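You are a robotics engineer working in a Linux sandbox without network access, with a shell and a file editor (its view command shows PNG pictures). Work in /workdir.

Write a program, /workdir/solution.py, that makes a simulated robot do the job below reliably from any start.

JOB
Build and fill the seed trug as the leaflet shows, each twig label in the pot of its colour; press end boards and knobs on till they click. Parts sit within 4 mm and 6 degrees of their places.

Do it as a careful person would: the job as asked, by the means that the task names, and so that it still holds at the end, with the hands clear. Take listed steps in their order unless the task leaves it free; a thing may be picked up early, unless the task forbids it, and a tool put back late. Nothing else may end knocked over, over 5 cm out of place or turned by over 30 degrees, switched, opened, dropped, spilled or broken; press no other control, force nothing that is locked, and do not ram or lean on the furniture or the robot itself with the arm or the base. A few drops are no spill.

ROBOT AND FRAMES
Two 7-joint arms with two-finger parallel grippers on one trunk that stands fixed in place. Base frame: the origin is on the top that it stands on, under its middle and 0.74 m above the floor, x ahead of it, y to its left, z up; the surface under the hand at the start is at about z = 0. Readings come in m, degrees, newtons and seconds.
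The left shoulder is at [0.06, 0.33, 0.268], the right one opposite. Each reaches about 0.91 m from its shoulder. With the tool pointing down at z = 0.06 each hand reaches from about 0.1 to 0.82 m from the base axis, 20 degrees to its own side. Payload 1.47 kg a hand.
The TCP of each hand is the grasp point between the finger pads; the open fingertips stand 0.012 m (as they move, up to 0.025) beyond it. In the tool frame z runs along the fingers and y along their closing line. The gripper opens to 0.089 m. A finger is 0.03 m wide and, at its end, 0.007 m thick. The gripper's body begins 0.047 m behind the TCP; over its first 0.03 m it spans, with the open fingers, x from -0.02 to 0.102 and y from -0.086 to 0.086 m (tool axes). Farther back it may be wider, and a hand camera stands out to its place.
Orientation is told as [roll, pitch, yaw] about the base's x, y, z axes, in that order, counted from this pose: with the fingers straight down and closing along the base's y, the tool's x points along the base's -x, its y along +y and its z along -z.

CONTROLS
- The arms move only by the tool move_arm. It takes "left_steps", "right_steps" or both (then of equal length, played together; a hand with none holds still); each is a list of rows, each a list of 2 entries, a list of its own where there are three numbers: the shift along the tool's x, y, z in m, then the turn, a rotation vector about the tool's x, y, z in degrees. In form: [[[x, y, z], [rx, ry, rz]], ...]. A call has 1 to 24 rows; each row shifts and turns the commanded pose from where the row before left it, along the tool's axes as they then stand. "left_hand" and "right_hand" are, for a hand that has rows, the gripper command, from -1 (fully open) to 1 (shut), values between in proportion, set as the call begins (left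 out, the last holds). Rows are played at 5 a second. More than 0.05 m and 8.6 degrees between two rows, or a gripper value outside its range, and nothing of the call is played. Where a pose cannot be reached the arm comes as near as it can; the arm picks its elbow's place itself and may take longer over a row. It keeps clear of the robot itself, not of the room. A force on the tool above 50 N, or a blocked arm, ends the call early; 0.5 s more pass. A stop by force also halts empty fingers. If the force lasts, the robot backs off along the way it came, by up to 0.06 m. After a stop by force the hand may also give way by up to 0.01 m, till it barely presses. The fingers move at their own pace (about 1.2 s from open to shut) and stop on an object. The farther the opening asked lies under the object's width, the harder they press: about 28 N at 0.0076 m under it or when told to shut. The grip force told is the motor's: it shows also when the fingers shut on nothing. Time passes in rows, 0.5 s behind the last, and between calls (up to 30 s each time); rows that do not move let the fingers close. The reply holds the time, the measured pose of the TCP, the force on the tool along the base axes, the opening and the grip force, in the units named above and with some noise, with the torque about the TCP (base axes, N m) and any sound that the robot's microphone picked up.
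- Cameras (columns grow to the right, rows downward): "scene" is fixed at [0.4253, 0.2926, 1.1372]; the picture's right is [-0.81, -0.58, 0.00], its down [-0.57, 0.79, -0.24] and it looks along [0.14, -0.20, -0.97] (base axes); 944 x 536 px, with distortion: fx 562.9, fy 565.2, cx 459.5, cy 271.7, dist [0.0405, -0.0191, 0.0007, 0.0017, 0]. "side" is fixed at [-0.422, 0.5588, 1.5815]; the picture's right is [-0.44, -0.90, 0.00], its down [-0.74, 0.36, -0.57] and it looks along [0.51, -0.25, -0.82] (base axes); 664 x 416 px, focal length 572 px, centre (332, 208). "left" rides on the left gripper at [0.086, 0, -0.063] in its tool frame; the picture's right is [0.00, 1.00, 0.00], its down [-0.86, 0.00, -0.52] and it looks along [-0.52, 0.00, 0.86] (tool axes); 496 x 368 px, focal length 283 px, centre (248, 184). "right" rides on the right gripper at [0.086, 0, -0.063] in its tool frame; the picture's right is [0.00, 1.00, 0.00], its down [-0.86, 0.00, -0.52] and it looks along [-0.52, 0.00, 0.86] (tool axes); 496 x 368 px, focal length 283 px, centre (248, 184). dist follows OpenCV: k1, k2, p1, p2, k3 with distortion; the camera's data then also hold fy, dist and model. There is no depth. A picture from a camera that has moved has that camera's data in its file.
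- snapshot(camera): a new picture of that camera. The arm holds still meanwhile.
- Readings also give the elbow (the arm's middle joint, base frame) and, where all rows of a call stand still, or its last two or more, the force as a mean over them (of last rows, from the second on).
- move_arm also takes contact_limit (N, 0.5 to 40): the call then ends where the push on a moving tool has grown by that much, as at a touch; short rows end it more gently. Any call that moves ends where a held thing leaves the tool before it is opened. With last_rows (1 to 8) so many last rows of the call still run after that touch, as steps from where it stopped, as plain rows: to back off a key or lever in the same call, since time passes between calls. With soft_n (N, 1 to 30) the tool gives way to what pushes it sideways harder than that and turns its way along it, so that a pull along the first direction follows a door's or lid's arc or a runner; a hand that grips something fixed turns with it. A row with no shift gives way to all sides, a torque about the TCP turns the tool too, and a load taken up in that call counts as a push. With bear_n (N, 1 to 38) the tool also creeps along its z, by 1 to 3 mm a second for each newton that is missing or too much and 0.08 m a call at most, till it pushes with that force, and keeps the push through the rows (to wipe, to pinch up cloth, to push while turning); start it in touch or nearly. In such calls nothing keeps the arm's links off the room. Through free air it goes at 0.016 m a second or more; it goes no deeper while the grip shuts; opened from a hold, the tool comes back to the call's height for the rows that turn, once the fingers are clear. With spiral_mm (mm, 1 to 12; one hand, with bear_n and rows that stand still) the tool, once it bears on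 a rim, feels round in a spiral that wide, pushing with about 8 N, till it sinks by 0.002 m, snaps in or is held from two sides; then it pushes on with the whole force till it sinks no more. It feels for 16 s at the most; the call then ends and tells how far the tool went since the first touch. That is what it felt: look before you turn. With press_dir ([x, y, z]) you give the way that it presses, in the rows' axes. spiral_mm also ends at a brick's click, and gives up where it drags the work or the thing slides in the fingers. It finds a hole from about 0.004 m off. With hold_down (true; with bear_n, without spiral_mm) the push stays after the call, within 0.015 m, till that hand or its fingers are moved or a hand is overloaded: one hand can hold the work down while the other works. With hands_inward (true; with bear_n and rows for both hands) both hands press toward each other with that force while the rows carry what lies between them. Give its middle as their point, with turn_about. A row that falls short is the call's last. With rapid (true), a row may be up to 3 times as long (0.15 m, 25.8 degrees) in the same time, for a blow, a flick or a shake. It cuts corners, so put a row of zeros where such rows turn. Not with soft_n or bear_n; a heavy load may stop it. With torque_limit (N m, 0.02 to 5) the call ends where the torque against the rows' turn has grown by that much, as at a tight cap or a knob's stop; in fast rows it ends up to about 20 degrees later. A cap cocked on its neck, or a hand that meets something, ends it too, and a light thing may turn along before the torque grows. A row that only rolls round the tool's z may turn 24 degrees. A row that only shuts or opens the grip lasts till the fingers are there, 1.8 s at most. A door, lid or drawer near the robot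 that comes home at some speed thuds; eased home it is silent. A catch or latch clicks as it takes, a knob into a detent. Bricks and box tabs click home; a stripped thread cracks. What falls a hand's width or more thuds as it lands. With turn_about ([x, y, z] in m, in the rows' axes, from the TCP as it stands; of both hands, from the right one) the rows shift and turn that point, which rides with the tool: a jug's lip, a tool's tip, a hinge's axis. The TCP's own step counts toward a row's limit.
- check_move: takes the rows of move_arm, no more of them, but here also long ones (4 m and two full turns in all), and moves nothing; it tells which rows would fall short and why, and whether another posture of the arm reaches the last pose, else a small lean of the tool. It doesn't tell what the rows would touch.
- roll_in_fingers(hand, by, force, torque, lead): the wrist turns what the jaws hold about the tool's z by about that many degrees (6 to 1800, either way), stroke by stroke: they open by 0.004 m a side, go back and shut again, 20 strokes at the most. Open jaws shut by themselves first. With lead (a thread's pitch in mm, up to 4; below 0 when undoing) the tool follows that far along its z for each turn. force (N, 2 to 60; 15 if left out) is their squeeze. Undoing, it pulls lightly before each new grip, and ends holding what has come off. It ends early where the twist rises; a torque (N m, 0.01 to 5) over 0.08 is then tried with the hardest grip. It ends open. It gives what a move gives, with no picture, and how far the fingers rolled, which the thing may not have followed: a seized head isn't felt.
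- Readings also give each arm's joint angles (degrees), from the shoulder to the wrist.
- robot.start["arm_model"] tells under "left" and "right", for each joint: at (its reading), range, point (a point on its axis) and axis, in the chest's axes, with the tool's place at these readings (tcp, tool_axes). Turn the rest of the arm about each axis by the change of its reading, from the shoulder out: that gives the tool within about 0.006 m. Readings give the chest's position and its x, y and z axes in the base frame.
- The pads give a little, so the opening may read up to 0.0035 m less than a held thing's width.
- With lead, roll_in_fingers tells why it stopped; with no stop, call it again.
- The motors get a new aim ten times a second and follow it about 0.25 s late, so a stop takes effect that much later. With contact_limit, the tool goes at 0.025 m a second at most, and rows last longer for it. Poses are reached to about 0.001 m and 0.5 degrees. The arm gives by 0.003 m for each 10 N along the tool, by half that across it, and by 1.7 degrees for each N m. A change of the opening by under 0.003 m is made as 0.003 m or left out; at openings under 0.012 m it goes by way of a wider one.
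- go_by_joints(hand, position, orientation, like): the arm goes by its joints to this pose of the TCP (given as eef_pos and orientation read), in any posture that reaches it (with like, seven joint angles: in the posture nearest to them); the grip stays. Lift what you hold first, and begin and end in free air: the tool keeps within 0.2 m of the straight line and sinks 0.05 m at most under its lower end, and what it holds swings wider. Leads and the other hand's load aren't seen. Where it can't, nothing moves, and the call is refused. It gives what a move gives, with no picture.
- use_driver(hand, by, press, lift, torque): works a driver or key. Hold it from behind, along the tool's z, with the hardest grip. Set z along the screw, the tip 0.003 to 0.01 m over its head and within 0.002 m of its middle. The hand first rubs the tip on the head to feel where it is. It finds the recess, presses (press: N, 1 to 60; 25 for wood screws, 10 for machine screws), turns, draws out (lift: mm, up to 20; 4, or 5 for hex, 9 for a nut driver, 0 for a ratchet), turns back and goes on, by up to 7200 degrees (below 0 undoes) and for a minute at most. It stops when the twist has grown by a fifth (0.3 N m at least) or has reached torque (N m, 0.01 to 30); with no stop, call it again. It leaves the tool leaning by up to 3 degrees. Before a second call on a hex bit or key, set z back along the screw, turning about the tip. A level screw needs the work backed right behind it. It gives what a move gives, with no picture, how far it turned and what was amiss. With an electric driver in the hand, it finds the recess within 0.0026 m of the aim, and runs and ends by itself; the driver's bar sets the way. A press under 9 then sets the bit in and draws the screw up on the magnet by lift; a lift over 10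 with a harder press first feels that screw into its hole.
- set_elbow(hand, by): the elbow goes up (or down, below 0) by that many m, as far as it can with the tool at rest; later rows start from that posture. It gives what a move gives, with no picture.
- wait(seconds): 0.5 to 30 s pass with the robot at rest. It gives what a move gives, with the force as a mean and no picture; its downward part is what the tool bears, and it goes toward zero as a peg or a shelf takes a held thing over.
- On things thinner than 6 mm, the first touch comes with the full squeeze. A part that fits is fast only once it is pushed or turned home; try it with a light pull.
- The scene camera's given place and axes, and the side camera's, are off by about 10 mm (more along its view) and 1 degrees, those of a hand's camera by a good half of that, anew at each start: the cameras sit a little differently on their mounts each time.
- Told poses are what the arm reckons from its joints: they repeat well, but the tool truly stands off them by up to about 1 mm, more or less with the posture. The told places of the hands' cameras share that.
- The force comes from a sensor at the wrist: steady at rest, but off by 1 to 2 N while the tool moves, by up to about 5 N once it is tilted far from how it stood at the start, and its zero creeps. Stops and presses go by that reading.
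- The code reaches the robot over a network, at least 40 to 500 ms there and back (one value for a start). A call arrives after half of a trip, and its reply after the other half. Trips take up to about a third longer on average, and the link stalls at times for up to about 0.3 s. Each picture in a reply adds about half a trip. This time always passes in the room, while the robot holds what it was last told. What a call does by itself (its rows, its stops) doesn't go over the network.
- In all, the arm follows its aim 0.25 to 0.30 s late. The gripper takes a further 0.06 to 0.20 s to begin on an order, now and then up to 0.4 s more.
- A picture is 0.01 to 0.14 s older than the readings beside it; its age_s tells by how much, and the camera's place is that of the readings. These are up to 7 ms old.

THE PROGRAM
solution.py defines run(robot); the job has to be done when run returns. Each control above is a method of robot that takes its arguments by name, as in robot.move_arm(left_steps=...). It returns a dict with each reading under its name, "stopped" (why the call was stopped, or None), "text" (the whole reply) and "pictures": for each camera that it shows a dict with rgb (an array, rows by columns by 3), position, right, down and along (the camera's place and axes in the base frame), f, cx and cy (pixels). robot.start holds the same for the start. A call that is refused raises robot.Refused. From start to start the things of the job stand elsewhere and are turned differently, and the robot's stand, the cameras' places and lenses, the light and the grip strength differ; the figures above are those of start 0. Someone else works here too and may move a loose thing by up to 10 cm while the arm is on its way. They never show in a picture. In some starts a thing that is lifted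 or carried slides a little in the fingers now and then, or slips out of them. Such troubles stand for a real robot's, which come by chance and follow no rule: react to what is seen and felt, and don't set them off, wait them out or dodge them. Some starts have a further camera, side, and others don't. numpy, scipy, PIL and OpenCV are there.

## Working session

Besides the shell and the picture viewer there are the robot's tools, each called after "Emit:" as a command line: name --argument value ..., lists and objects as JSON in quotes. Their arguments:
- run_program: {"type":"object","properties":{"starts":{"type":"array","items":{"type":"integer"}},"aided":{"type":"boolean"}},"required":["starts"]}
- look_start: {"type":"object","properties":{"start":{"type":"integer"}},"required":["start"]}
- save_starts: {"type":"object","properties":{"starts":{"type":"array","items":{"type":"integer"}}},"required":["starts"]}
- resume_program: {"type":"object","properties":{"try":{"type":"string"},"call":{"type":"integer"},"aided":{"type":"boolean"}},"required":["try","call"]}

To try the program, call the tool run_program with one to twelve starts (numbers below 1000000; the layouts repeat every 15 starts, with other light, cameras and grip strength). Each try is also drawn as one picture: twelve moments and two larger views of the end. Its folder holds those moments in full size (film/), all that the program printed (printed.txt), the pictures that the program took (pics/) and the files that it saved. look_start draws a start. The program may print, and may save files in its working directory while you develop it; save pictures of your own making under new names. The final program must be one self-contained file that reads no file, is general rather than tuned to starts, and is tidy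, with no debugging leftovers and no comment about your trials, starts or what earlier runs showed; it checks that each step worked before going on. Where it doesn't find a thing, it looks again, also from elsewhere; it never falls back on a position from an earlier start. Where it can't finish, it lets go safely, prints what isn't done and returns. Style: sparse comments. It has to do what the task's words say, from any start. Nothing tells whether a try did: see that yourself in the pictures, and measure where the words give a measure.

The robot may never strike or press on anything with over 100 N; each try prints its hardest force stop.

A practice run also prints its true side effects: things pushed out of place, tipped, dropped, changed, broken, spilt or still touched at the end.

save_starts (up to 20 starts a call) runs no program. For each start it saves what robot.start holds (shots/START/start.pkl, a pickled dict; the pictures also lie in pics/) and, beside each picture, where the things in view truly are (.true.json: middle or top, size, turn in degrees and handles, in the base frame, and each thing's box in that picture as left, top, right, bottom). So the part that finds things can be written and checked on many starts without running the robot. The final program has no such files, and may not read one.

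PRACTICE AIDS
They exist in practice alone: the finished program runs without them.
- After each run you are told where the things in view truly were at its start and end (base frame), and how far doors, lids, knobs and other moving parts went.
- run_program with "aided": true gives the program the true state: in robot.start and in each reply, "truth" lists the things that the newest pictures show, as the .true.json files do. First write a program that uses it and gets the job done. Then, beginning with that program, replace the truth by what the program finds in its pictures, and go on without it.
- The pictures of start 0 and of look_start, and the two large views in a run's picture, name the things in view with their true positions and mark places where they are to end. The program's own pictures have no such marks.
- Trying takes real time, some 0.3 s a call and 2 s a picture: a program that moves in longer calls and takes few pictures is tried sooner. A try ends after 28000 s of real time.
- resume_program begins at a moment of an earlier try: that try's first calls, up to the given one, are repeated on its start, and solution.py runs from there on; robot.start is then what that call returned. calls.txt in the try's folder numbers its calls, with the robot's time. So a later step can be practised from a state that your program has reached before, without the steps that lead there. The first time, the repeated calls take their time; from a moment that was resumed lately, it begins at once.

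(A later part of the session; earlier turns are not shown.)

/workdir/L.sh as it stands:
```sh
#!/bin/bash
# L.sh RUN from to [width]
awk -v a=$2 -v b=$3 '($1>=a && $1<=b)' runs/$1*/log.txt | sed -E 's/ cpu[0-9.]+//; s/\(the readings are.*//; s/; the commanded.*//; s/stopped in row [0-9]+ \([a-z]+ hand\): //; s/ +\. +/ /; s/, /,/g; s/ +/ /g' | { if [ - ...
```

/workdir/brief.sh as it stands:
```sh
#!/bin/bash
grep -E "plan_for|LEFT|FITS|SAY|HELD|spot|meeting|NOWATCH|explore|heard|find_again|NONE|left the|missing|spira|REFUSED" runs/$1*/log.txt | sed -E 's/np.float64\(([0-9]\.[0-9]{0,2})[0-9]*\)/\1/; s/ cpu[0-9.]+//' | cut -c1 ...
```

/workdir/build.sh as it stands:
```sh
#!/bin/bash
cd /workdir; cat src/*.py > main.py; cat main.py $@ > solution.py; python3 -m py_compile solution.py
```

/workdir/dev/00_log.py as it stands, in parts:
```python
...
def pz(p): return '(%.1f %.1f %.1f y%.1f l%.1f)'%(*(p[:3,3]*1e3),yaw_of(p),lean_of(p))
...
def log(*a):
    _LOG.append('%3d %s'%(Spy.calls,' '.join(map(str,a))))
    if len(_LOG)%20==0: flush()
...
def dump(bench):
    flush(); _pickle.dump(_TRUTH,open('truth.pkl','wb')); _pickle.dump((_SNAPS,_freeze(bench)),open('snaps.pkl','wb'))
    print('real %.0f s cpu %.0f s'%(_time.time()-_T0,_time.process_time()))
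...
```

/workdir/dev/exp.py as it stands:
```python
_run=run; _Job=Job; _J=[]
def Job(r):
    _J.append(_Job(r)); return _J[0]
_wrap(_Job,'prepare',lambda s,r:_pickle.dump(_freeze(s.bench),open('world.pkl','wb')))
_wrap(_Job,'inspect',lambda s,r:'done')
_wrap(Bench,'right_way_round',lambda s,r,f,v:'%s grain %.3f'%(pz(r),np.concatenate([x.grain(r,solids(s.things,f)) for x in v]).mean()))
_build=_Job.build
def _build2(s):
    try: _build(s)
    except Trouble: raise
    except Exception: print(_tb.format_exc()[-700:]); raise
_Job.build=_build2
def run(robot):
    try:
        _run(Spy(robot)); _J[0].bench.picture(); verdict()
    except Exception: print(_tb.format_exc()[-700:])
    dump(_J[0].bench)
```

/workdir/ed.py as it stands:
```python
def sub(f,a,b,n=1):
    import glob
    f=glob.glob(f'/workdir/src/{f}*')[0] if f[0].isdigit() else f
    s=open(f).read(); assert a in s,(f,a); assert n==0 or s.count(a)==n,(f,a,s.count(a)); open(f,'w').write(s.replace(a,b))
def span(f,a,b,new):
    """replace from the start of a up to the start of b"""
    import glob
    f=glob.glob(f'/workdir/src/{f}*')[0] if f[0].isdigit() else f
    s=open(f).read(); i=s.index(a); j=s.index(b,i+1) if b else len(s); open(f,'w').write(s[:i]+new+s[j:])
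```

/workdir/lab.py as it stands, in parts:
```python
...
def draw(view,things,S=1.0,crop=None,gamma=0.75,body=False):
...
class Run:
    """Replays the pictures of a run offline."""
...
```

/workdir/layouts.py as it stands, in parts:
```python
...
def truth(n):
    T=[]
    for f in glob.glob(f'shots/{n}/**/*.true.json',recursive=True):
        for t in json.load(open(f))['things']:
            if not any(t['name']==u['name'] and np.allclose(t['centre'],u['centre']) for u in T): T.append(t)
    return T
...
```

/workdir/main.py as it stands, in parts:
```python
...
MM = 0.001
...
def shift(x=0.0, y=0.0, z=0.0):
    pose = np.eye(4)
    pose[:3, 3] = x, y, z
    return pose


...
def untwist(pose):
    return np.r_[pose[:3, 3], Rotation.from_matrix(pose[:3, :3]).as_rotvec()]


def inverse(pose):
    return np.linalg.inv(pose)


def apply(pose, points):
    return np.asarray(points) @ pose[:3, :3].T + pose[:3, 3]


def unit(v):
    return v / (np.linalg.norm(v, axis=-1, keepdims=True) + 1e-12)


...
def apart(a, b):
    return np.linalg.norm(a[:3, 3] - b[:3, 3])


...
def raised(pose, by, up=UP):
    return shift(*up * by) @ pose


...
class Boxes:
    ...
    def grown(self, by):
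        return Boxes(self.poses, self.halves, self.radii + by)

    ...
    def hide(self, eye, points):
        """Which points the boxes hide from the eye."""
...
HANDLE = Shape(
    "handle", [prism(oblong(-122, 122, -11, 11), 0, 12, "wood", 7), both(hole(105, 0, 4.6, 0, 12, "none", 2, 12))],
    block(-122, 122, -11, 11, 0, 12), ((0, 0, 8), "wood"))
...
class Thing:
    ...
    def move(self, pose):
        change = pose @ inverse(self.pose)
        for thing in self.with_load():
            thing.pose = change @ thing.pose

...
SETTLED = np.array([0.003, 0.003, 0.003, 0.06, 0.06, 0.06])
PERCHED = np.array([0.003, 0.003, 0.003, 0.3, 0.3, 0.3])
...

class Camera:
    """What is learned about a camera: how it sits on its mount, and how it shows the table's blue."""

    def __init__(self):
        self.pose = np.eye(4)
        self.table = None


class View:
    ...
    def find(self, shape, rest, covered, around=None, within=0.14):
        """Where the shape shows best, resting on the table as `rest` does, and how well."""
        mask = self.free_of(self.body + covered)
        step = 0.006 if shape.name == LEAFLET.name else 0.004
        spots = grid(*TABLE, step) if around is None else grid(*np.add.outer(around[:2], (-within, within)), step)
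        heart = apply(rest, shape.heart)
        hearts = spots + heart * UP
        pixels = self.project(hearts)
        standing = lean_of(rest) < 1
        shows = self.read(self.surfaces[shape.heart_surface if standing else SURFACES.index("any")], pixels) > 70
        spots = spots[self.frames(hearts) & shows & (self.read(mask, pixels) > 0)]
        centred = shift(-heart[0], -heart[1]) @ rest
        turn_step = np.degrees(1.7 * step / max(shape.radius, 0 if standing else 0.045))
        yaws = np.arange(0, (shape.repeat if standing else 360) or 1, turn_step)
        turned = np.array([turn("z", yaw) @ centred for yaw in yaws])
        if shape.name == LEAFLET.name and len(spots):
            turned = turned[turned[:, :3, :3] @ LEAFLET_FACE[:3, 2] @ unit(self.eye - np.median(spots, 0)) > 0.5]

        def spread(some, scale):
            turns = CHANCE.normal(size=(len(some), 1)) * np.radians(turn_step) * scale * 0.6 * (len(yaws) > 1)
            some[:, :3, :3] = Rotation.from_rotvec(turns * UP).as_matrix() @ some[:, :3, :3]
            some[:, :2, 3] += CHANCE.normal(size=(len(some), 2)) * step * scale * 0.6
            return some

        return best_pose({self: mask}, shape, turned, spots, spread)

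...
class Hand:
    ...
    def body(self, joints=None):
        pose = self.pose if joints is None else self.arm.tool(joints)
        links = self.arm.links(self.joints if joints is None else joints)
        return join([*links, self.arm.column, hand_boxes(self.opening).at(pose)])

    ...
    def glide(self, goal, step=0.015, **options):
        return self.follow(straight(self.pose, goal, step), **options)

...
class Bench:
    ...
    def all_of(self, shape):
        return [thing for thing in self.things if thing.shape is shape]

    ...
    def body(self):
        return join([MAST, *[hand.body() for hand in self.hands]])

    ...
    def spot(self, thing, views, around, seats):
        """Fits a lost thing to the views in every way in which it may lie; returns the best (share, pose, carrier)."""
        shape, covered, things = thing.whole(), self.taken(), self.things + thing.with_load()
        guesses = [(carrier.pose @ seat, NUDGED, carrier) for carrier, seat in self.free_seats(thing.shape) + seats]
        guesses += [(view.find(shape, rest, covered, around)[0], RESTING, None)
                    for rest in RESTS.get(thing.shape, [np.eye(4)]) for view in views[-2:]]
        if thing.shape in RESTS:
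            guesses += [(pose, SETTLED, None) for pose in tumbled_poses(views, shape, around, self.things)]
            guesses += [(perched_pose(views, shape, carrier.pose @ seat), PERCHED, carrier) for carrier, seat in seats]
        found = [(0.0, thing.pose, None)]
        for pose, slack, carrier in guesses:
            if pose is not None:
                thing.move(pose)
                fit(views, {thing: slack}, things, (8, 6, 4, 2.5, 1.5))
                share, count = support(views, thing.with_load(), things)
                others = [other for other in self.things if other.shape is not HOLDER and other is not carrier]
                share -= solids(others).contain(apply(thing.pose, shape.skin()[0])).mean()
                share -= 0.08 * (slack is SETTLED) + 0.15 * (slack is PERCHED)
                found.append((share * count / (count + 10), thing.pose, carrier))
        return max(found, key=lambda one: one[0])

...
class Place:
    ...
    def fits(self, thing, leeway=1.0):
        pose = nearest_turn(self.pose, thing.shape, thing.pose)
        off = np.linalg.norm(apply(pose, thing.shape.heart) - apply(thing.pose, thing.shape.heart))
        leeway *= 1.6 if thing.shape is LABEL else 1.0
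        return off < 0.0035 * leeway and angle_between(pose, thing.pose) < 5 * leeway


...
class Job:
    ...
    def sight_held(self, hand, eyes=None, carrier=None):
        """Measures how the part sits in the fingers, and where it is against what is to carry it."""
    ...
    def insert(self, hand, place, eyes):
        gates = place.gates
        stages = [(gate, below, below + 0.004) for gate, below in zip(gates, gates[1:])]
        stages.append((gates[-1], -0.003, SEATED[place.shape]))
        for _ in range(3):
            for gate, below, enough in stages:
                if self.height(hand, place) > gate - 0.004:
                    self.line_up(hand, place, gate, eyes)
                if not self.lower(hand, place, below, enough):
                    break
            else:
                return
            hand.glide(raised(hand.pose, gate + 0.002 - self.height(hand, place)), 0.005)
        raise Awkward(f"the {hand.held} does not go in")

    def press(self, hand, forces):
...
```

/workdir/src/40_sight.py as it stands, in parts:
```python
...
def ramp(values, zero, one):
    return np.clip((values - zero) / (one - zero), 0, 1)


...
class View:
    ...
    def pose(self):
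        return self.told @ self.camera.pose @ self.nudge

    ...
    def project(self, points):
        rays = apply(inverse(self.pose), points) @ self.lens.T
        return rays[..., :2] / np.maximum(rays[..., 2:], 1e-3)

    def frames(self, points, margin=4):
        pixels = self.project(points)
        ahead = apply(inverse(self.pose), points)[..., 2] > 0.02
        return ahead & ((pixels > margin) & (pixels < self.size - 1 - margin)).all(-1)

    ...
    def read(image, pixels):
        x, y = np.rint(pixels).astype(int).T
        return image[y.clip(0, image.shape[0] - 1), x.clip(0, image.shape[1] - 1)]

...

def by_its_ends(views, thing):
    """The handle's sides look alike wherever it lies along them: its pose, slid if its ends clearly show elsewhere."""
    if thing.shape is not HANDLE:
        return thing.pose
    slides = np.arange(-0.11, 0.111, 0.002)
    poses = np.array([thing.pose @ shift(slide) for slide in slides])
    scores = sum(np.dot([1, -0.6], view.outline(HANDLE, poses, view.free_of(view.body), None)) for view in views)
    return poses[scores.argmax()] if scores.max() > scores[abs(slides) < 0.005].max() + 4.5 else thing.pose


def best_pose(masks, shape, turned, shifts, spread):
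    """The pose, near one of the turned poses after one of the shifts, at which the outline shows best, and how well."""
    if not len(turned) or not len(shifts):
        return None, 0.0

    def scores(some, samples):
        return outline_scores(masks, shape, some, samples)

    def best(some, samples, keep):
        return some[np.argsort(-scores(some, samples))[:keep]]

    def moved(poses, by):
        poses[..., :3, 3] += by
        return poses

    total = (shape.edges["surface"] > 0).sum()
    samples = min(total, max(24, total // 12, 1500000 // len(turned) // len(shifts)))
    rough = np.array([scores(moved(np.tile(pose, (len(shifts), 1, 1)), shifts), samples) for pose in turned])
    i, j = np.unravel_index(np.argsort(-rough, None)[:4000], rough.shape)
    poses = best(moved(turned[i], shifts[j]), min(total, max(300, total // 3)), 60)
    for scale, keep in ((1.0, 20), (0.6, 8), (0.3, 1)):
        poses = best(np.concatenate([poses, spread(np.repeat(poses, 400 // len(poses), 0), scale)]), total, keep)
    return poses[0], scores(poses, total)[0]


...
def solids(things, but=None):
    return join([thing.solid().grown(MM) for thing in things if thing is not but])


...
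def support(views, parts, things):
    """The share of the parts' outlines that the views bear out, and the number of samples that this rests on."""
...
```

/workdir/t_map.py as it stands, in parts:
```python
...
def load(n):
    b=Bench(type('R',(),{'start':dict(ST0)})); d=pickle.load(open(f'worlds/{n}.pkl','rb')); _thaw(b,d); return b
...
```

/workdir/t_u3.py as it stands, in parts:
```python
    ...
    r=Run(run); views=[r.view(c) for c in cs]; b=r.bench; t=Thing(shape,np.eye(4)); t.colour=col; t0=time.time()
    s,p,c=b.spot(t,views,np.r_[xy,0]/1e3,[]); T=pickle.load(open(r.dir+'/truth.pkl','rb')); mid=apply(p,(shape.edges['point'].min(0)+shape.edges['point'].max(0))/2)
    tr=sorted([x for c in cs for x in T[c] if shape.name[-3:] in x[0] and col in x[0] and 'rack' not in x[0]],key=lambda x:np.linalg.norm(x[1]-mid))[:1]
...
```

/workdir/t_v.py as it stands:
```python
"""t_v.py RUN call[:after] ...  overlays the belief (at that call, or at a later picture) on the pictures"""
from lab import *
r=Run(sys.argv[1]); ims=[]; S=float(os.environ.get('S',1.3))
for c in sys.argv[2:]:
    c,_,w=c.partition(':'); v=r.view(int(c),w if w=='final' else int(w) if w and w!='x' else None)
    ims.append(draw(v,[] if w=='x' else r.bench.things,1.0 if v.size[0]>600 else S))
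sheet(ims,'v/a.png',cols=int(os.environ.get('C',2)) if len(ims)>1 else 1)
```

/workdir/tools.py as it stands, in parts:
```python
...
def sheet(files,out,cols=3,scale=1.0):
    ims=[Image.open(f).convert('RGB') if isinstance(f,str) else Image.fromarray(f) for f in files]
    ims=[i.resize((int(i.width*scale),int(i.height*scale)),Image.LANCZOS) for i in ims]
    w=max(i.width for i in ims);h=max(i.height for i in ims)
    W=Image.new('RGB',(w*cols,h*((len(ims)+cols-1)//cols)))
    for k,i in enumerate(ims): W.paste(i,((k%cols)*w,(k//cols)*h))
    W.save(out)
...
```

```bash
cd /workdir && ./L.sh 042_start109 518 537 150 | cut -c1-110 | head -24; C=3 S=1.3 python3 t_v.py 042_start109 $(grep "PIC" runs/042_start109/log.txt | awk '$1>=518 && $1<=540 {print $1}' | tr '\n' ' '); sed -n '/^HANDLE/,/^$/p' src/30_shapes.py; sed -n 1,75p src/70_grips.py | grep -n -i "handle"
```

```text
518 PIC right
518 FITS green label True [1.9 0.7 -1.1 | 0.8 -0.7 -0.0]
518 plan_for handle left tilt 20 cost 1.4 (777.9 69.8 -0.4 y2.9 l0.0) 
519 move l 1 left_=0.054 t1036 [367.3,219.5,231.8] F [0.6,1.3,-0.7] w42.5 
520 go_b l 0 t1038 [770.9,69.2,79.3] F [-0.5,0.4,-0.5] w42.5 miss2 
521 PIC left
522 move l 11 conta=4 t1042 [771.2,69.1,48.2] F [0.0,0.2,-0.2] w42.5 
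523 PIC left
524 move l 11 conta=3 t1045 [771.7,69.1,29.7] F [0.1,0.0,-0.2] w42.5 
525 move l 1 left_=1 t1046 [771.8,69.1,29.8] F [0.2,0.1,-0.2] w22.0 
526 move l 9 t1049 [772.4,69.3,80.1] F [0.0,0.1,-0.9] w22.0 
527 PIC left
527 HELD handle slide [-0.8 -0.2 0.1 | 0.0 -0.3 -0.0] sup [[1.0,25.0]]
528 go_b r 0 t1051 [361.9,14.1,231.2] F [0.3,-0.2,0.5] w18.0 miss0 
529 go_b r 0 t1052 [361.9,14.0,280.8] F [0.3,-0.4,0.2] w18.0 miss1 
530 go_b r 0 t1054 [361.6,13.7,351.3] F [0.2,-0.4,0.3] w18.0 miss1 
531 go_b r 0 t1055 [361.5,14.6,430.6] F [0.0,-0.6,0.4] w18.0 miss2 
532 go_b r 0 t1058 [493.7,-394.5,353.5] F [0.3,-0.2,0.5] w18.0 miss4 
533 go_b r 0 t1060 [225.7,-697.5,276.8] F [-0.2,-0.1,0.4] w18.0 miss4 
534 go_b l 0 t1063 [771.0,69.2,238.8] F [0.1,0.1,-0.5] w22.0 miss1 
535 go_b l 0 t1066 [469.7,31.6,207.4] F [0.3,0.2,-0.6] w22.0 miss2 
536 move r 1 right=-1 t1069 [223.8,-698.3,276.4] F [0.1,0.1,0.3] w88.7 
537 go_b r 0 t1073 [474.5,-127.0,437.2] F [-0.4,-0.9,0.6] w88.7 miss0 
HANDLE = Shape(
    "handle", [prism(oblong(-122, 122, -11, 11), 0, 12, "wood", 7), both(hole(105, 0, 4.6, 0, 12, "none", 2, 12))],
    block(-122, 122, -11, 11, 0, 12), ((0, 0, 8), "wood"))

51:    HANDLE: [Grasp((x, 0, off_table(0, 5, tilt)), 5, 22, tilt, abs(x) / 30, spare=20 - abs(lean) * 0.7, lean=lean)
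66:    HANDLE: across(6, 12),
```

View /workdir/v/a.png

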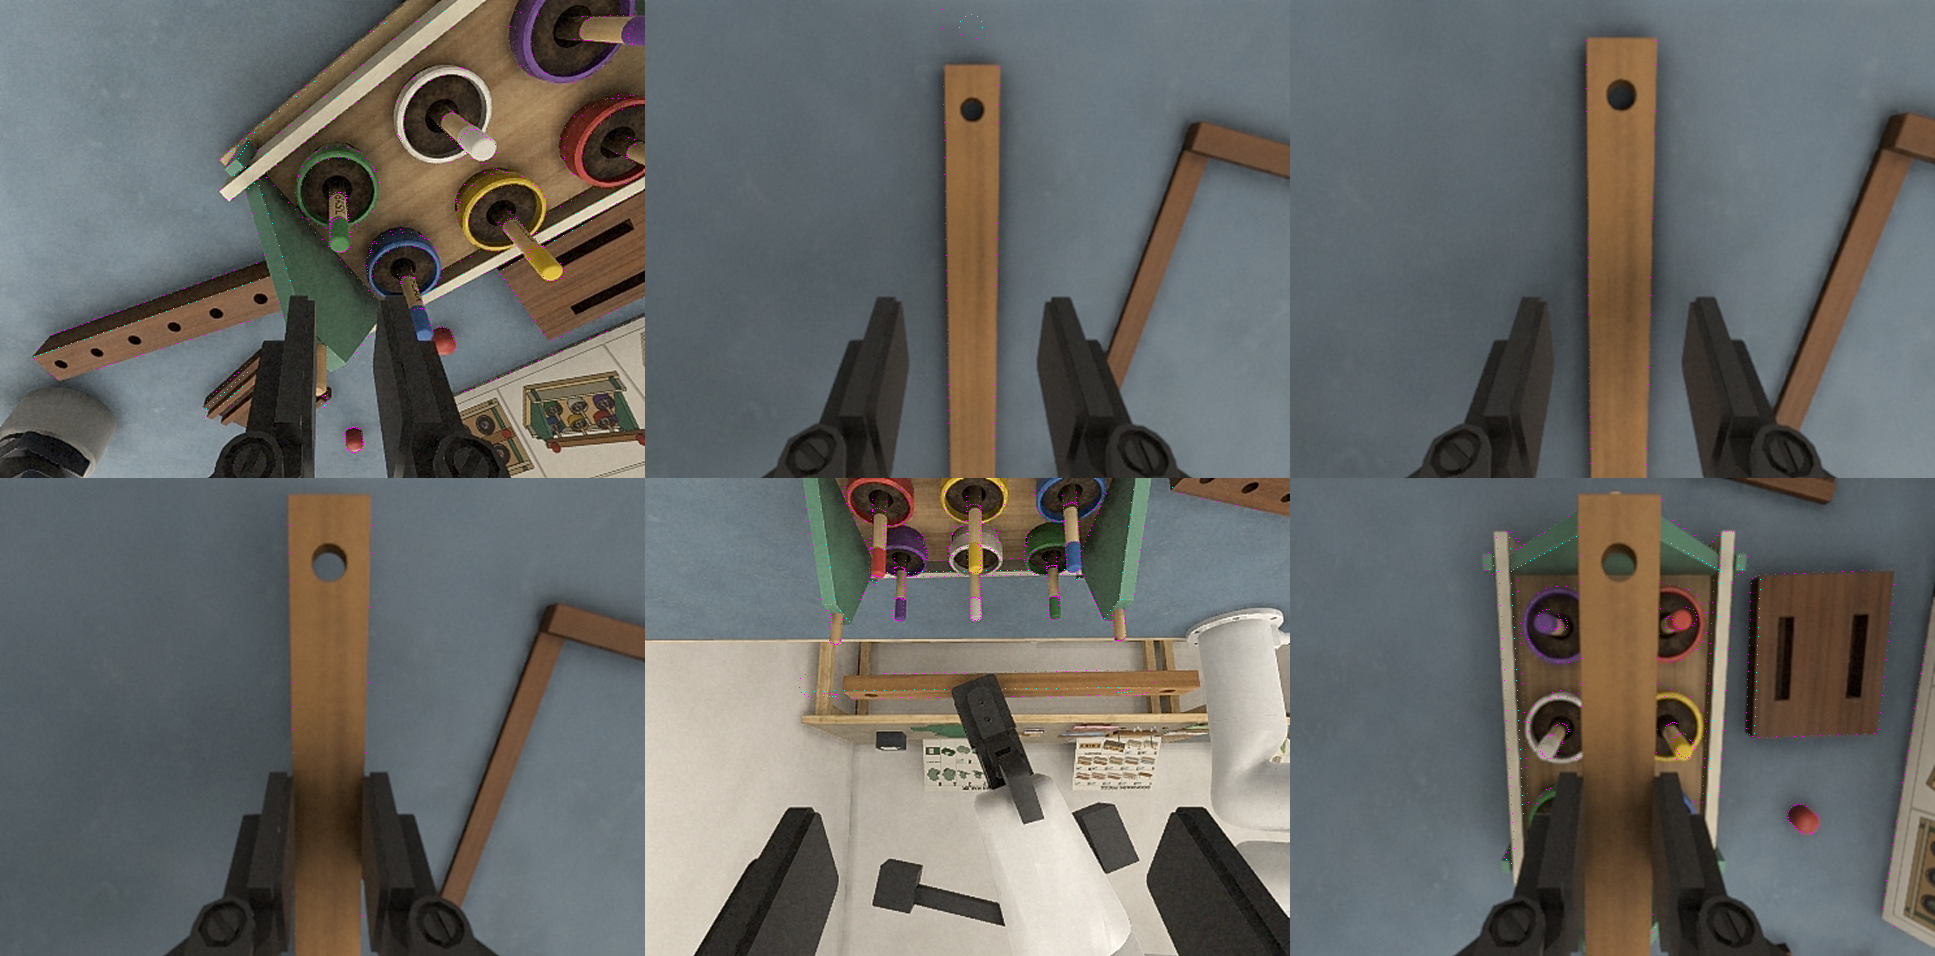

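```bash
cd /workdir && cat t_len.py | head -50; ./brief.sh 042_start109 120 | grep -i "handle" | head -5; python3 - <<'E'
from lab import *
r=Run('042_start109'); last=None
for c in r.calls:
    if c>525: break
    P=[t[1] for t in r.snaps[c][1]['things'] if t[0]=='handle']
    if P and (last is None or apart(P[0],last)>.002): print(c,pz(P[0])); last=P[0]
T=pickle.load(open(r.dir+'/truth.pkl','rb')); last=None
for c in sorted(T):
    for t in T[c]:
        if 'handle' in t[0] and c<525 and (last is None or np.linalg.norm(np.subtract(t[1],last))>.002): print('true',c,t); last=t[1]
E
```

```text
"""lengthwise search for long parts"""
from lab import *
import re
out=[]
for name in sys.argv[1:]:
    try: r=Run(name)
    except Exception as e: continue
    L=open(r.dir+'/log.txt').read().split('\n'); cur=None; n=0
    for l in L:
        m=re.match(r' *(\d+) plan_for (.*?) (left|right) ',l)
        if m: cur=m[2]; n=0
        m=re.match(r' *(\d+) PIC (left|right)',l)
        if m and cur and n<3 and (cur in('handle','slat') or 'label' in cur):
            n+=1
            v=r.view(int(m[1])); b=r.bench; h=next(h for h in b.hands if h.name==m[2])
            ts=[t for t in b.things if str(t)==cur]
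            if not ts: continue
            t=min(ts,key=lambda t:apart(t.pose,h.pose))
            if t.carrier and t.carrier.shape in (HOLDER,SLAT_RACK): t=t.carrier
            if t.shape is LABEL or t.carrier: continue
            if 'label' in cur and np.random.rand()<.7: continue
            if t is h.held: h.sight_load([v])
            else: fit([v],{t:NUDGED},b.things,(6,4,2.5,1.5))
            ds=np.arange(-55,56)*.002
            poses=t.pose@twist(np.outer(ds,[1,0,0,0,0,0]))
            f,c=v.outline(t.whole(),poses,v.free_of(v.body+solids([x for x in b.things if x not in t.with_load()])),800); s=f-0.6*c
            k=s.argmax(); s0=s[53:58].max(); su=support([v],t.with_load(),b.things)
            out.append((t.shape.name,n,name[:3]+name[9:],int(m[1]),round(ds[k]*1e3),round(s[k],2),round(s0,2),round(su[0],2),su[1]))

for key in sorted({o[:2] for o in out}):
    O=[o for o in out if o[:2]==key]; O.sort(key=lambda o:o[6]-o[5])
    print(key,len(O),[(o[2],o[3],o[4],round(float(o[5]-o[6]),1),float(o[7])) for o in O[:6]])
518 plan_for handle left tilt 20 cost 1.4 (777.9 69.8 -0.4 y2.9 l0.0) 
527 HELD handle slide [-0.8 -0.2 0.1 | 0.0 -0.3 -0.0] sup [[1.0, 25.0]]
540 HELD handle slide [-3.7 -0.3 -1.4 | 0.0 -0.3 -0.1] sup [[0.79, 75.0], [0.92, 26.0]] carrier [0.7 -1.0 0.1 | -0.0 0.0
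543 HELD handle slide [-8.8 -0.5 -3.2 | 0.2 -0.1 -0.1] sup [[0.71, 75.0], [0.96, 25.0]] carrier [0.1 -0.7 -0.0 | 0.0 0.0
546 HELD handle slide [-8.7 -0.3 -3.5 | 0.1 -0.3 -0.1] sup [[0.73, 75.0], [1.0, 26.0]] carrier [-0.2 0.3 0.0 | 0.0 0.0 -
10 (767.7 68.3 0.0 y3.2 l0.0)
28 (748.7 67.6 -0.1 y2.9 l0.0)
127 (775.1 70.7 -0.1 y2.9 l0.0)
159 (774.4 68.5 -0.2 y2.9 l0.0)
173 (747.5 67.7 -0.2 y2.8 l0.0)
381 (756.7 67.8 -0.3 y2.9 l0.0)
510 (777.8 69.7 -0.4 y2.8 l0.0)
```

```bash
cd /workdir && python3 - <<'E'
import re
s=open('src/40_sight.py').read()
a=s.index('def by_its_ends'); b=s.index('def best_pose')
s=s[:a]+'''def by_its_ends(views, thing, things):
    """The handle's sides look alike wherever it lies along them: its pose, slid to where its colour begins and ends."""
    if thing.shape is not HANDLE:
        return thing.pose
    xs, slides, others = np.arange(-250, 251), np.arange(-110, 111), solids(things, thing)
    inside = abs(xs - slides[:, None])
    scores = np.zeros(len(slides))
    for view, (y, z) in itertools.product(views, ((0, 12), (0, 0), (11, 6), (-11, 6))):
        points = apply(thing.pose, np.c_[xs, 0 * xs + y, 0 * xs + z] * MM)
        facing = ramp(unit(view.eye - points) @ thing.pose[:3, :3] @ unit(np.array([0, y, z - 6])), 0.2, 0.5)
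        weights = facing * (view.frames(points) & ~(others + view.body).grown(2 * MM).hide(view.eye, points))
        weights *= ramp(np.linalg.norm(points - view.eye, axis=1), 0.6, 0.25)
        pixels = view.project(points)
        own = (weights > 0) & (abs(xs) < 122) & (view.read(view.surfaces[thing.shape.heart_surface], pixels) > 128)
        if own.sum() > 30:
            colours = view.read(view.logs, pixels)
            r, g, b = (colours - np.median(colours[own], 0)).T
            likeness = 2 * ramp(np.linalg.norm([r - g, b - g, g / 4], axis=0), 0.3, 0.15) - 1
            expected = np.select([(abs(inside - 105) < 4) & (y == 0), inside < 122, inside < 135], [-0.5, 1, -0.5])
            scores += expected @ (weights * (likeness - 0.3))
    best = slides[(scores - 0.02 * abs(slides)).argmax()]
    return thing.pose @ shift(best * MM) if scores.max() > scores[abs(slides) < 5].max() + 8 else thing.pose


'''+s[b:]
open('src/40_sight.py','w').write(s)
from ed import sub
sub('50','by_its_ends(views, thing)','by_its_ends(views, thing, things)')
sub('60','by_its_ends(views, thing)','by_its_ends(views, thing, self.things)')
E
./build.sh dev/00_log.py dev/exp.py; cat > t_ends.py <<'E'
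"""by_its_ends on recorded views: false slides, and recovery of put-on slides"""
from lab import *
import re
part=int(sys.argv[1]); out=[]
names=[os.path.basename(d) for d in sorted(glob.glob('runs/03[5-9]_start*')+glob.glob('runs/042_start*'))]
for name in names[part::2]:
    try: r=Run(name); L=open(r.dir+'/log.txt').read().split('\n')
    except Exception as e: continue
    if 'handle' in open(r.dir+'/printed.txt').read().replace('andle x',''): continue
    c0=next((int(l.split()[0]) for l in L if 'plan_for handle' in l),None)
    c1=next((int(l.split()[0]) for l in L if 'FITS handle' in l),None)
    if not c0 or not c1: continue
    held=[int(l.split()[0]) for l in L if 'HELD handle' in l]
    nxt=lambda c:r.calls[r.calls.index(c)+1]
    # true resting pose: as believed just before it is taken
    rest=[c for c in r.calls if c0<c<held[0]]
    P=next(t[1] for t in r.snaps[rest[-1]][1]['things'] if t[0]=='handle')
    first=[next((t[1] for t in r.snaps[c][1]['things'] if t[0]=='handle'),None) for c in r.calls if 30<c<c0]
    moved=any(p is None or abs(untwist(inverse(P)@p)[[1]]).max()>.006 or apart(p,P)>.045 for p in first)
    groups=[('far',[c]) for c in r.calls if 40<c<=c0 and not moved and c%3==0]+[('near',[c]) for c in rest]+[('held',[c-1,c] if c-1 in r.calls else [c]) for c in held]
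    for kind,cs in groups:
        V=[r.view(c) for c in cs]; b=r.bench; t=b.all_of(HANDLE)[0]
        if kind!='held': t.move(P)
        else:
            h=next(h for h in b.hands if h.held is t); h.grip=r.snaps[nxt(cs[-1])][1]['held'].get(h.name,(0,h.grip))[1]; t.move(h.pose@h.grip)
        if support(V,[t],b.things)[1]<12: continue
        true=t.pose; res=[]
        for d in (0,-12,12,-32,32,-70,70):
            t.move(true@shift(d*MM)); res.append(round(untwist(inverse(true)@by_its_ends(V,t,b.things))[0]*1e3))
        out.append((kind+str(len(cs)),name,cs[-1],res))
pickle.dump(out,open(f'/tmp/ends{part}.pkl','wb'))
E
cat > t_ends2.py <<'E'
import pickle,numpy as np
O=pickle.load(open('/tmp/ends0.pkl','rb'))+pickle.load(open('/tmp/ends1.pkl','rb'))
for k in sorted({o[0] for o in O}):
    S=[o for o in O if o[0]==k]; A=np.array([o[3] for o in S])
    print(k,len(S),'right',(abs(A)<=4).mean(0).round(2),'false',(abs(A[:,0])>4).sum(),[(o[1],o[2],o[3][0]) for o in S if abs(o[3][0])>4][:8])
E
export OMP_NUM_THREADS=1; time (timeout 570 python3 t_ends.py 0 & timeout 570 python3 t_ends.py 1; wait); python3 t_ends2.py
```

```text
far1 390 right [0.99 0.25 0.23 0.3  0.33 0.27 0.36] false 4 [('038_start101', 300, 110), ('038_start101', 306, 109), ('038_start86', 294, 98), ('038_start86', 300, 98)]
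held1 36 right [0.89 0.19 0.22 0.19 0.42 0.14 0.33] false 4 [('035_start62', 693, -97), ('035_start68', 556, -110), ('038_start76', 513, -105), ('039_start102', 42, -25)]
held2 74 right [1.   0.96 0.99 0.99 1.   0.99 1.  ] false 0 []
near1 68 right [1.   0.76 0.78 0.81 0.82 0.82 0.84] false 0 []
real	1m3.067s
user	2m2.431s
sys	0m1.222s
```

```bash
cd /workdir && python3 - <<'E'
from lab import *
ims=[]
for n,c in (('035_start62',693),('035_start68',556),('038_start76',513),('039_start102',42),('038_start101',300),('038_start86',294)):
    r=Run(n); v=r.view(c); t=r.bench.all_of(HANDLE)[0]; ims.append(draw(v,[t],1.2,body=True))
sheet(ims,'v/a.png',cols=3)
E
```

```text
(no output)
```

View /workdir/v/a.png

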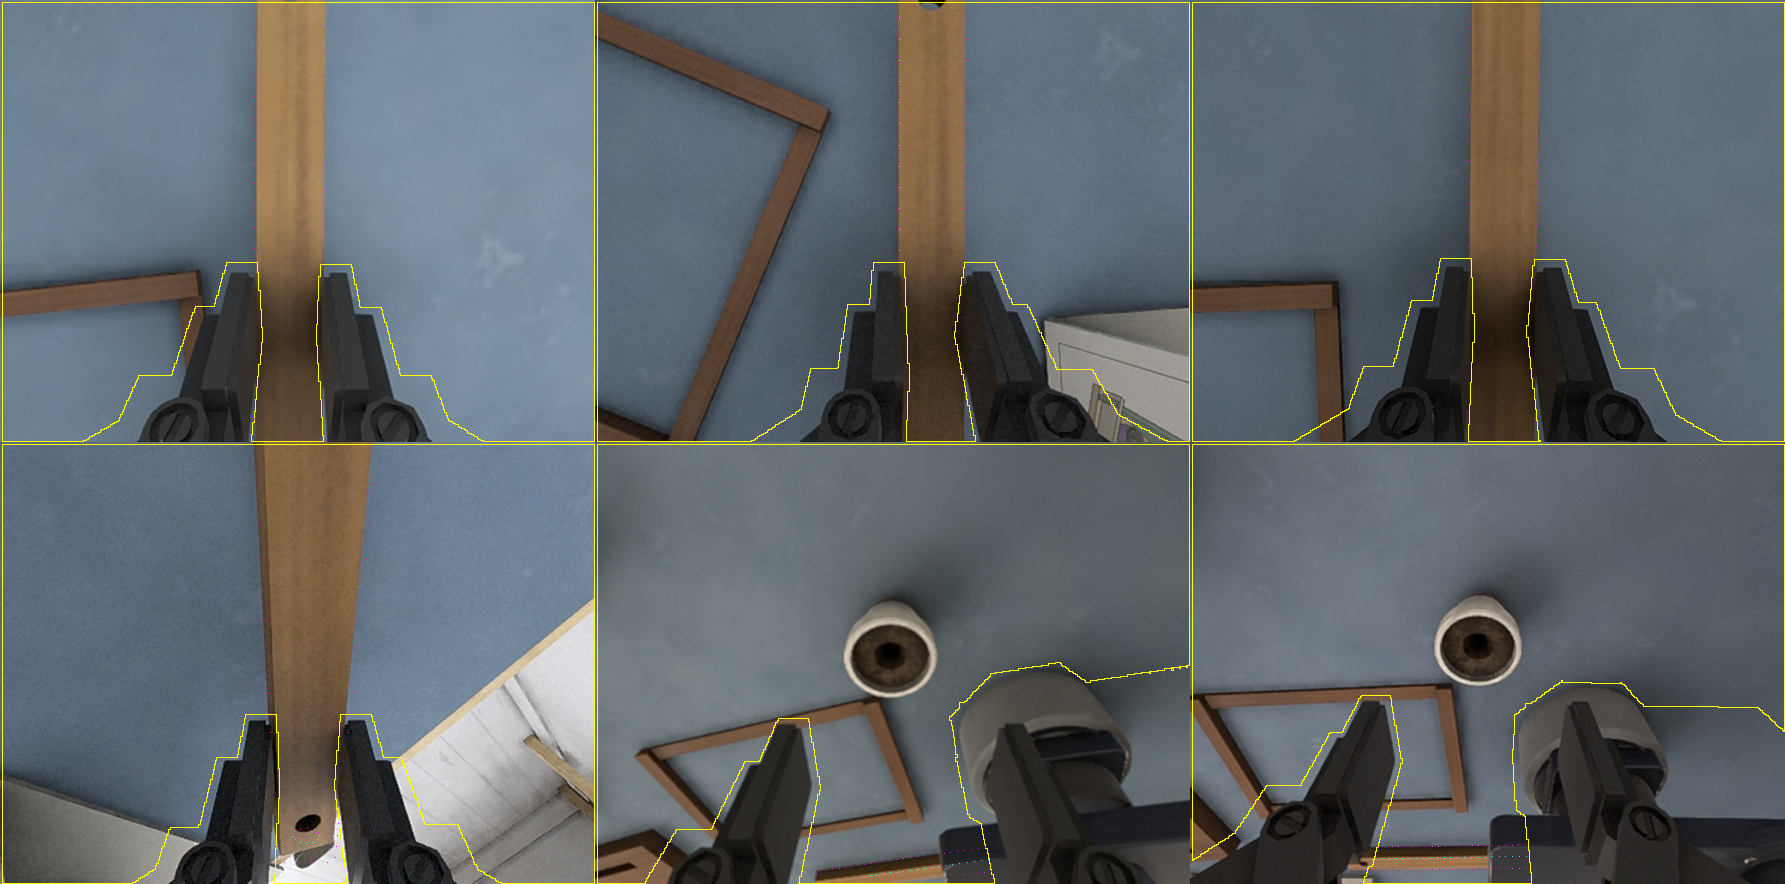

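```bash
cd /workdir && python3 - <<'E'
from ed import sub
sub('40','''    xs, slides, others = np.arange(-250, 251), np.arange(-110, 111), solids(things, thing)
    inside = abs(xs - slides[:, None])
    scores = np.zeros(len(slides))
''','''    xs, slides = np.arange(-250, 251), np.arange(-110, 111)
    out, scores = abs(xs - slides[:, None]), np.zeros(len(slides))
''')
sub('40','''        weights = facing * (view.frames(points) & ~(others + view.body).grown(2 * MM).hide(view.eye, points))
''','''        hiding = solids(things, thing).grown(2 * MM) + view.body.grown(12 * MM)
        weights = facing * (view.frames(points) & ~hiding.hide(view.eye, points))
''')
sub('40','''            likeness = 2 * ramp(np.linalg.norm([r - g, b - g, g / 4], axis=0), 0.3, 0.15) - 1
            expected = np.select([(abs(inside - 105) < 4) & (y == 0), inside < 122, inside < 135], [-0.5, 1, -0.5])
            scores += expected @ (weights * (likeness - 0.3))
''','''            likeness = (2 * ramp(np.hypot(r - g, b - g), 0.3, 0.15) - 1.3) * ramp(r, -1.1, -0.7)
            expected = np.select([(abs(out - 105) < 4) & (y == 0), out < 122, out < 135], [-0.5, 1, -0.5])
            scores += expected @ (weights * likeness)
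''')
E
./build.sh dev/00_log.py dev/exp.py; sed -i 's/ and c%3==0//' t_ends.py; export OMP_NUM_THREADS=1; time (timeout 570 python3 t_ends.py 0 & timeout 570 python3 t_ends.py 1; wait); python3 t_ends2.py
```

```text
far1 1163 right [1.   0.1  0.09 0.13 0.16 0.13 0.18] false 3 [('038_start101', 300, 110), ('038_start86', 294, 99), ('038_start86', 300, 99)]
held1 36 right [1.   0.03 0.14 0.03 0.33 0.03 0.  ] false 0 []
held2 74 right [1.   0.93 0.96 0.96 0.99 0.92 0.96] false 0 []
near1 68 right [1.   0.54 0.51 0.62 0.68 0.62 0.71] false 0 []
real	3m6.070s
user	5m59.151s
sys	0m2.838s
```

```bash
cd /workdir && python3 - <<'E'
from ed import sub
sub('80','''            else:
                return
            hand.glide(raised(hand.pose, gate + 0.002''','''            else:
                if place.shape is not HANDLE or not place.carrier:
                    return
                # The handle swings in the fingers so easily that a peg in its way is not felt.
                self.sight_held(hand, eyes, place.carrier)
                if place.fits(hand.held, 1.3):
                    return
            hand.glide(raised(hand.pose, gate + 0.002''')
sub('40','''class Camera:''','''def is_rim(shape, points):
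    """Whether the handle, seen at these points, is rather the table's wooden rim."""
    return (abs(points[..., :2] - (0.46, 0)) > (0.485, 0.365)).any(-1) & (shape.name == HANDLE.name)


class Camera:''')
sub('40','''(self.read(mask, pixels) > 0)]''','''(self.read(mask, pixels) > 0) & ~is_rim(shape, spots)]''')
sub('60','''                share -= 0.08 * (slack is SETTLED) + 0.15 * (slack is PERCHED)
''','''                share -= 0.08 * (slack is SETTLED) + 0.15 * (slack is PERCHED) + 0.3 * is_rim(shape, thing.pose[:3, 3])
''')
E
./build.sh dev/00_log.py dev/exp.py; python3 - <<'E'
import pickle,glob,numpy as np
exec(open('main.py').read())
for f in sorted(glob.glob('worlds/*.pkl')):
    W=pickle.load(open(f,'rb')); print([np.round(t[1][:2,3]*1e3).astype(int).tolist() for t in W['things'] if t[0]=='handle'][0],end=' ')
E
echo; cut -c1-150 runs/042_start112/printed.txt; ./brief.sh 042_start112 130 | grep -A60 -m1 "plan_for handle" | cut -c1-130 | head -64
```

```text
[779, -158] [851, -172] [823, -243] [854, -216] [113, 163] [850, -162] [31, 164] [850, -165] [773, -126] [845, -193] [837, -142] [721, -153] [745, -151] [95, 165] [856, -162] [121, 168] [814, -153] [150, 144] [816, -165] [731, 65] [861, -159] [857, -219] [741, -177] [842, -214] [862, -229] [851, -148] [156, 153] [836, 68] [151, 129] [851, -163] [867, -251] [870, -228] [766, -134] [826, -165] [864, -223] [864, -132] [742, -136] [833, -156] [855, -226] [748, 66] [151, 144] [762, -156] [762, -165] [824, -150] [840, -249] 
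blue pot: the blue pot slipped out of the right hand
handle: the handle is not where it was
handle: the fingers did not get to the handle
handle: the fingers did not get to the handle
handle: the fingers did not get to the handle
handle: the fingers did not get to the handle
handle: the fingers did not get to the handle
handle: the fingers did not get to the handle
handle: the fingers did not get to the handle
knob: the knob slipped out of the right hand
knob: the fingers missed the knob
knob: the knob does not sit right
knob: the fingers missed the knob
The trug is built and filled.
TRUE board x0, slat x2 0.8/0, plate x1 1.0/0, b pot x6 1.3/0, label x6 2.0/3, andle x0, knob x0
real 1623 s cpu 404 s
576 plan_for handle right tilt 10 cost 0.9 (767.2 -165.5 -0.1 y171.9 l0.0) 
579 find_again handle True (710.7 -123.3 -0.1 y164.0 l0.0)
579 plan_for handle right tilt 0 cost 0.3 (710.7 -123.3 -0.1 y164.0 l0.0) 
585 plan_for handle right tilt 0 cost 0.9 (710.9 -123.4 -0.2 y164.1 l0.0) 
592 plan_for handle right tilt 20 cost 1.2 (710.3 -123.5 -0.2 y164.1 l0.0) 
599 plan_for handle right tilt 20 cost 1.6 (711.7 -123.8 -0.3 y164.1 l0.0) 
606 plan_for handle left tilt 30 cost 2.4 (710.5 -123.3 -0.3 y164.1 l0.0) 
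618 plan_for handle right tilt 40 cost 2.5 (714.1 -123.9 -0.2 y164.1 l0.0) 
629 plan_for handle left tilt 20 cost 2.9 (710.6 -123.3 -0.2 y164.0 l0.0) 
639 plan_for handle right tilt 0 cost 3.4 (710.7 -123.5 -0.3 y164.1 l0.0) 
651 HELD handle slide [0.1 -0.1 0.8 | 0.0 -0.3 0.1] sup [[0.93, 29.0]]
657 HELD handle slide [0.7 -0.2 -0.3 | 0.2 -0.3 0.1] sup [[0.87, 68.0], [0.93, 29.0]] carrier [-0.3 -0.7 0.0 | -0.0 -0.0 0.1] [[0.
660 HELD handle slide [0.0 0.2 -0.3 | 0.2 -0.3 0.0] sup [[0.97, 72.0], [0.93, 28.0]] carrier [-0.0 -0.2 -0.0 | 0.0 0.0 -0.0] [[0.7
662 insert LEFT [0.2 -0.3 -0.0 | 0.3 0.0 -0.1]
666 FITS handle True [-0.4 -0.4 -0.2 | -0.3 -0.1 0.0]
666 plan_for knob right tilt 0 cost 1.9 (427.7 -29.8 0.1 y-3.5 l0.0) 
676 HELD knob slide [-0.5 0.1 0.8 | -0.0 -0.2 -0.0] sup [[0.8, 20.0]]
677   . go_b r 0  t1401 [438.3, 55.5, 132.1] F [-0.9, 3.5, 2.8] w0.0 q [47, 19, -1, 109, 1, 51, 27] miss58 stopped (right hand): t
687 spot knob n2 0.74 (409.1 1.6 5.6 y-41.0 l59.9) None
689 spot knob n3 0.83 (423.4 -1.0 16.4 y76.4 l121.2) None
689 plan_for knob left tilt 0 cost 2.6 (324.1 -155.7 0.1 y-1.0 l0.0) 
699 HELD knob slide [-0.4 0.2 -0.0 | -0.0 -0.4 -0.0] sup [[0.83, 18.0]]
705 HELD knob slide [0.3 -0.3 -1.0 | 0.0 -0.4 -0.0] sup [[1.0, 16.0], [0.71, 17.0]] carrier [-0.2 1.0 -0.1 | -0.0 0.0 0.1] [[0.74,
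708 HELD knob slide [0.4 -0.3 -1.4 | 0.0 -0.3 -0.0] sup [[0.88, 17.0], [0.76, 17.0]] carrier [-0.1 -0.1 -0.1 | -0.0 0.0 0.0] [[0.7
709 insert LEFT [0.5 0.1 -2.6 | 0.0 -0.0 0.0]
711   . move l 8 bear_=17 soft_=1.5 t1488 [348.6, 270.1, 163.1] F [-0.5, -1.1, 15.1] w19.2 q [12, -32, 0, 157, 0, 53, -20]  heard:
712   . move l 1 left_=0.36 t1490 [348.8, 270.2, 163.9] F [0.0, 0.3, -0.1] w28.5 q [12, -32, 0, 157, 0, 54, -20]  heard: pop
715 FITS knob True [-0.9 0.1 1.1 | 0.8 2.6 0.0]
722   . move r 8 bear_=14 soft_=1.5 t1511 [347.5, 271.3, 182.7] F [1.0, 0.5, 11.7] w0.0 q [63, 42, 2, 64, -2, 73, -124]  heard: sn
729 spot knob n2 0.75 (409.0 3.0 5.1 y36.1 l58.9) None
731 spot knob n3 0.70 (410.9 -1.4 18.0 y-72.6 l145.6) None
731 plan_for knob right tilt 20 cost 4.0 (421.6 2.3 1.5 y-136.2 l34.4) 
748 spot knob n2 0.80 (422.3 -0.4 14.9 y81.4 l121.9) None
750 spot knob n3 0.81 (422.1 -0.4 15.4 y-50.5 l120.7) None
754 plan_for knob left tilt 105 cost 7.9 (422.1 -0.4 15.4 y-64.5 l120.7) VIA (470.0 40.0 9.7 y0.0 l90.0)
765 HELD knob slide [2.5 -0.3 -2.2 | 0.0 -0.1 -0.0] sup [[1.0, 16.0]]
772 HELD knob slide [1.1 0.4 -1.0 | -0.0 -0.0 0.0] sup [[1.0, 8.0], [0.75, 16.0]]
775 HELD knob slide [1.0 0.3 -2.0 | -0.0 0.0 0.0] sup [[0.89, 9.0], [0.69, 16.0]]
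777 insert LEFT [-0.5 0.0 -2.3 | -0.0 -0.1 -0.0]
787 spot knob n2 0.80 (470.7 45.0 7.5 y-90.5 l71.2) None
793 spot knob n3 0.84 (487.4 43.6 9.7 y34.3 l90.0) None
793 plan_for knob right tilt 60 cost 7.8 (487.4 43.6 9.7 y82.1 l90.0) 
812 spot knob n2 0.83 (475.7 42.9 9.7 y-106.7 l90.0) None
814 spot knob n3 0.80 (476.2 42.4 9.9 y118.8 l88.8) None
814 plan_for knob left tilt 90 cost 9.3 (476.2 42.4 9.9 y-58.7 l88.8) 
815 explore 17
826 HELD knob slide [0.8 -0.3 -0.5 | 0.0 0.1 0.0] sup [[0.53, 17.0]]
834 HELD knob slide [1.6 0.1 0.5 | -0.0 0.1 0.0] sup [[1.0, 10.0], [1.0, 17.0]] carrier [-0.4 0.6 -0.0 | 0.0 -0.0 -0.0] [[0.74, 17
837 HELD knob slide [0.9 0.2 1.1 | -0.0 0.1 -0.0] sup [[1.0, 9.0], [1.0, 17.0]] carrier [-0.3 0.5 0.0 | -0.0 -0.0 0.1] [[0.79, 307
839 insert LEFT [1.9 0.5 -0.7 | -0.0 0.7 -0.3]
843 FITS knob False [2.7 1.2 4.1 | 0.7 -0.7 0.0]
846 FITS knob True [-0.5 0.3 0.3 | 0.0 -0.4 0.0]
852   . move l 8 bear_=14 soft_=1.5 t1839 [534.9, 175.8, 182.6] F [-1.6, -0.5, 13.1] w0.0 q [21, 8, -4, 116, 1, 56, 102]  heard: s
860 FITS end board True [-0.2 -0.1 -0.5 | -0.1 0.0 -0.1]
860 FITS end board True [-0.0 0.6 -0.4 | 0.0 0.0 -0.2]
860 FITS slat True [-0.6 0.2 0.2 | 0.2 0.1 -0.1]
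860 FITS slat True [-0.2 -0.4 0.4 | -0.4 -0.1 -0.2]
860 FITS pot plate True [-0.6 0.0 -0.6 | 0.0 -0.1 -0.4]
860 FITS red pot True [0.8 0.0 -0.2 | 0.2 -0.7 -0.0]
860 FITS yellow pot True [-0.1 0.0 0.0 | 0.6 0.1 0.0]
860 FITS blue pot True [-1.2 0.8 0.6 | 0.4 1.3 0.0]
```

```bash
cd /workdir && ./L.sh 042_start112 579 600 125 | grep -v "PIC\|go_b"; ./L.sh 042_start112 644 651 125 | grep -v "PIC\|go_b"; C=4 S=0.9 python3 t_v.py 042_start112 $(grep "PIC" runs/042_start112/log.txt | awk '($1>=580 && $1<=591) || ($1>645 && $1<=649) {print $1}' | tr '\n' ' ' | cut -d' ' -f1-4)
```

```text
579 find_again handle True (710.7 -123.3 -0.1 y164.0 l0.0)
579 plan_for handle right tilt 0 cost 0.3 (710.7 -123.3 -0.1 y164.0 l0.0) 
582 move r 11 conta=4 t1197 [710.4,-125.0,42.4] F [0.2,0.3,0.0] w41.4 
584 move r 10 conta=3 t1199 [712.0,-122.7,33.0] F [0.1,0.7,1.1] w41.4 TOUCH
585 move r 8 t1202 [711.4,-122.9,76.3] F [0.1,0.5,0.0] w41.4 
585 plan_for handle right tilt 0 cost 0.9 (710.9 -123.4 -0.2 y164.1 l0.0) 
589 move r 11 conta=4 t1211 [710.6,-123.0,43.0] F [0.2,0.5,0.2] w41.4 
591 move r 10 conta=3 t1213 [711.6,-123.4,33.0] F [0.2,0.4,0.2] w41.4 TOUCH
592 move r 8 t1215 [710.0,-123.7,76.8] F [0.5,0.6,0.0] w41.4 
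592 plan_for handle right tilt 20 cost 1.2 (710.3 -123.5 -0.2 y164.1 l0.0) 
596 move r 11 conta=4 t1222 [704.0,-121.5,48.2] F [-0.4,0.8,0.9] w41.4 
598 move r 11 conta=3 t1224 [705.4,-121.5,36.9] F [-0.4,0.6,1.2] w41.4 TOUCH
599 move r 8 t1227 [705.6,-122.0,80.5] F [-0.3,0.8,0.6] w41.4 
599 plan_for handle right tilt 20 cost 1.6 (711.7 -123.8 -0.3 y164.1 l0.0) 
646 move r 11 conta=4 t1331 [735.1,-130.3,43.6] F [0.3,0.7,-0.1] w41.4 
648 move r 10 conta=3 t1334 [734.8,-130.0,26.6] F [0.5,0.8,0.1] w41.4 
649 move r 1 right=1 t1336 [734.8,-130.0,26.5] F [0.4,0.8,0.0] w21.8 
650 move r 9 t1338 [734.7,-130.2,76.9] F [0.4,0.7,-0.6] w21.8 
651 HELD handle slide [0.1 -0.1 0.8 | 0.0 -0.3 0.1] sup [[0.93,29.0]]
```

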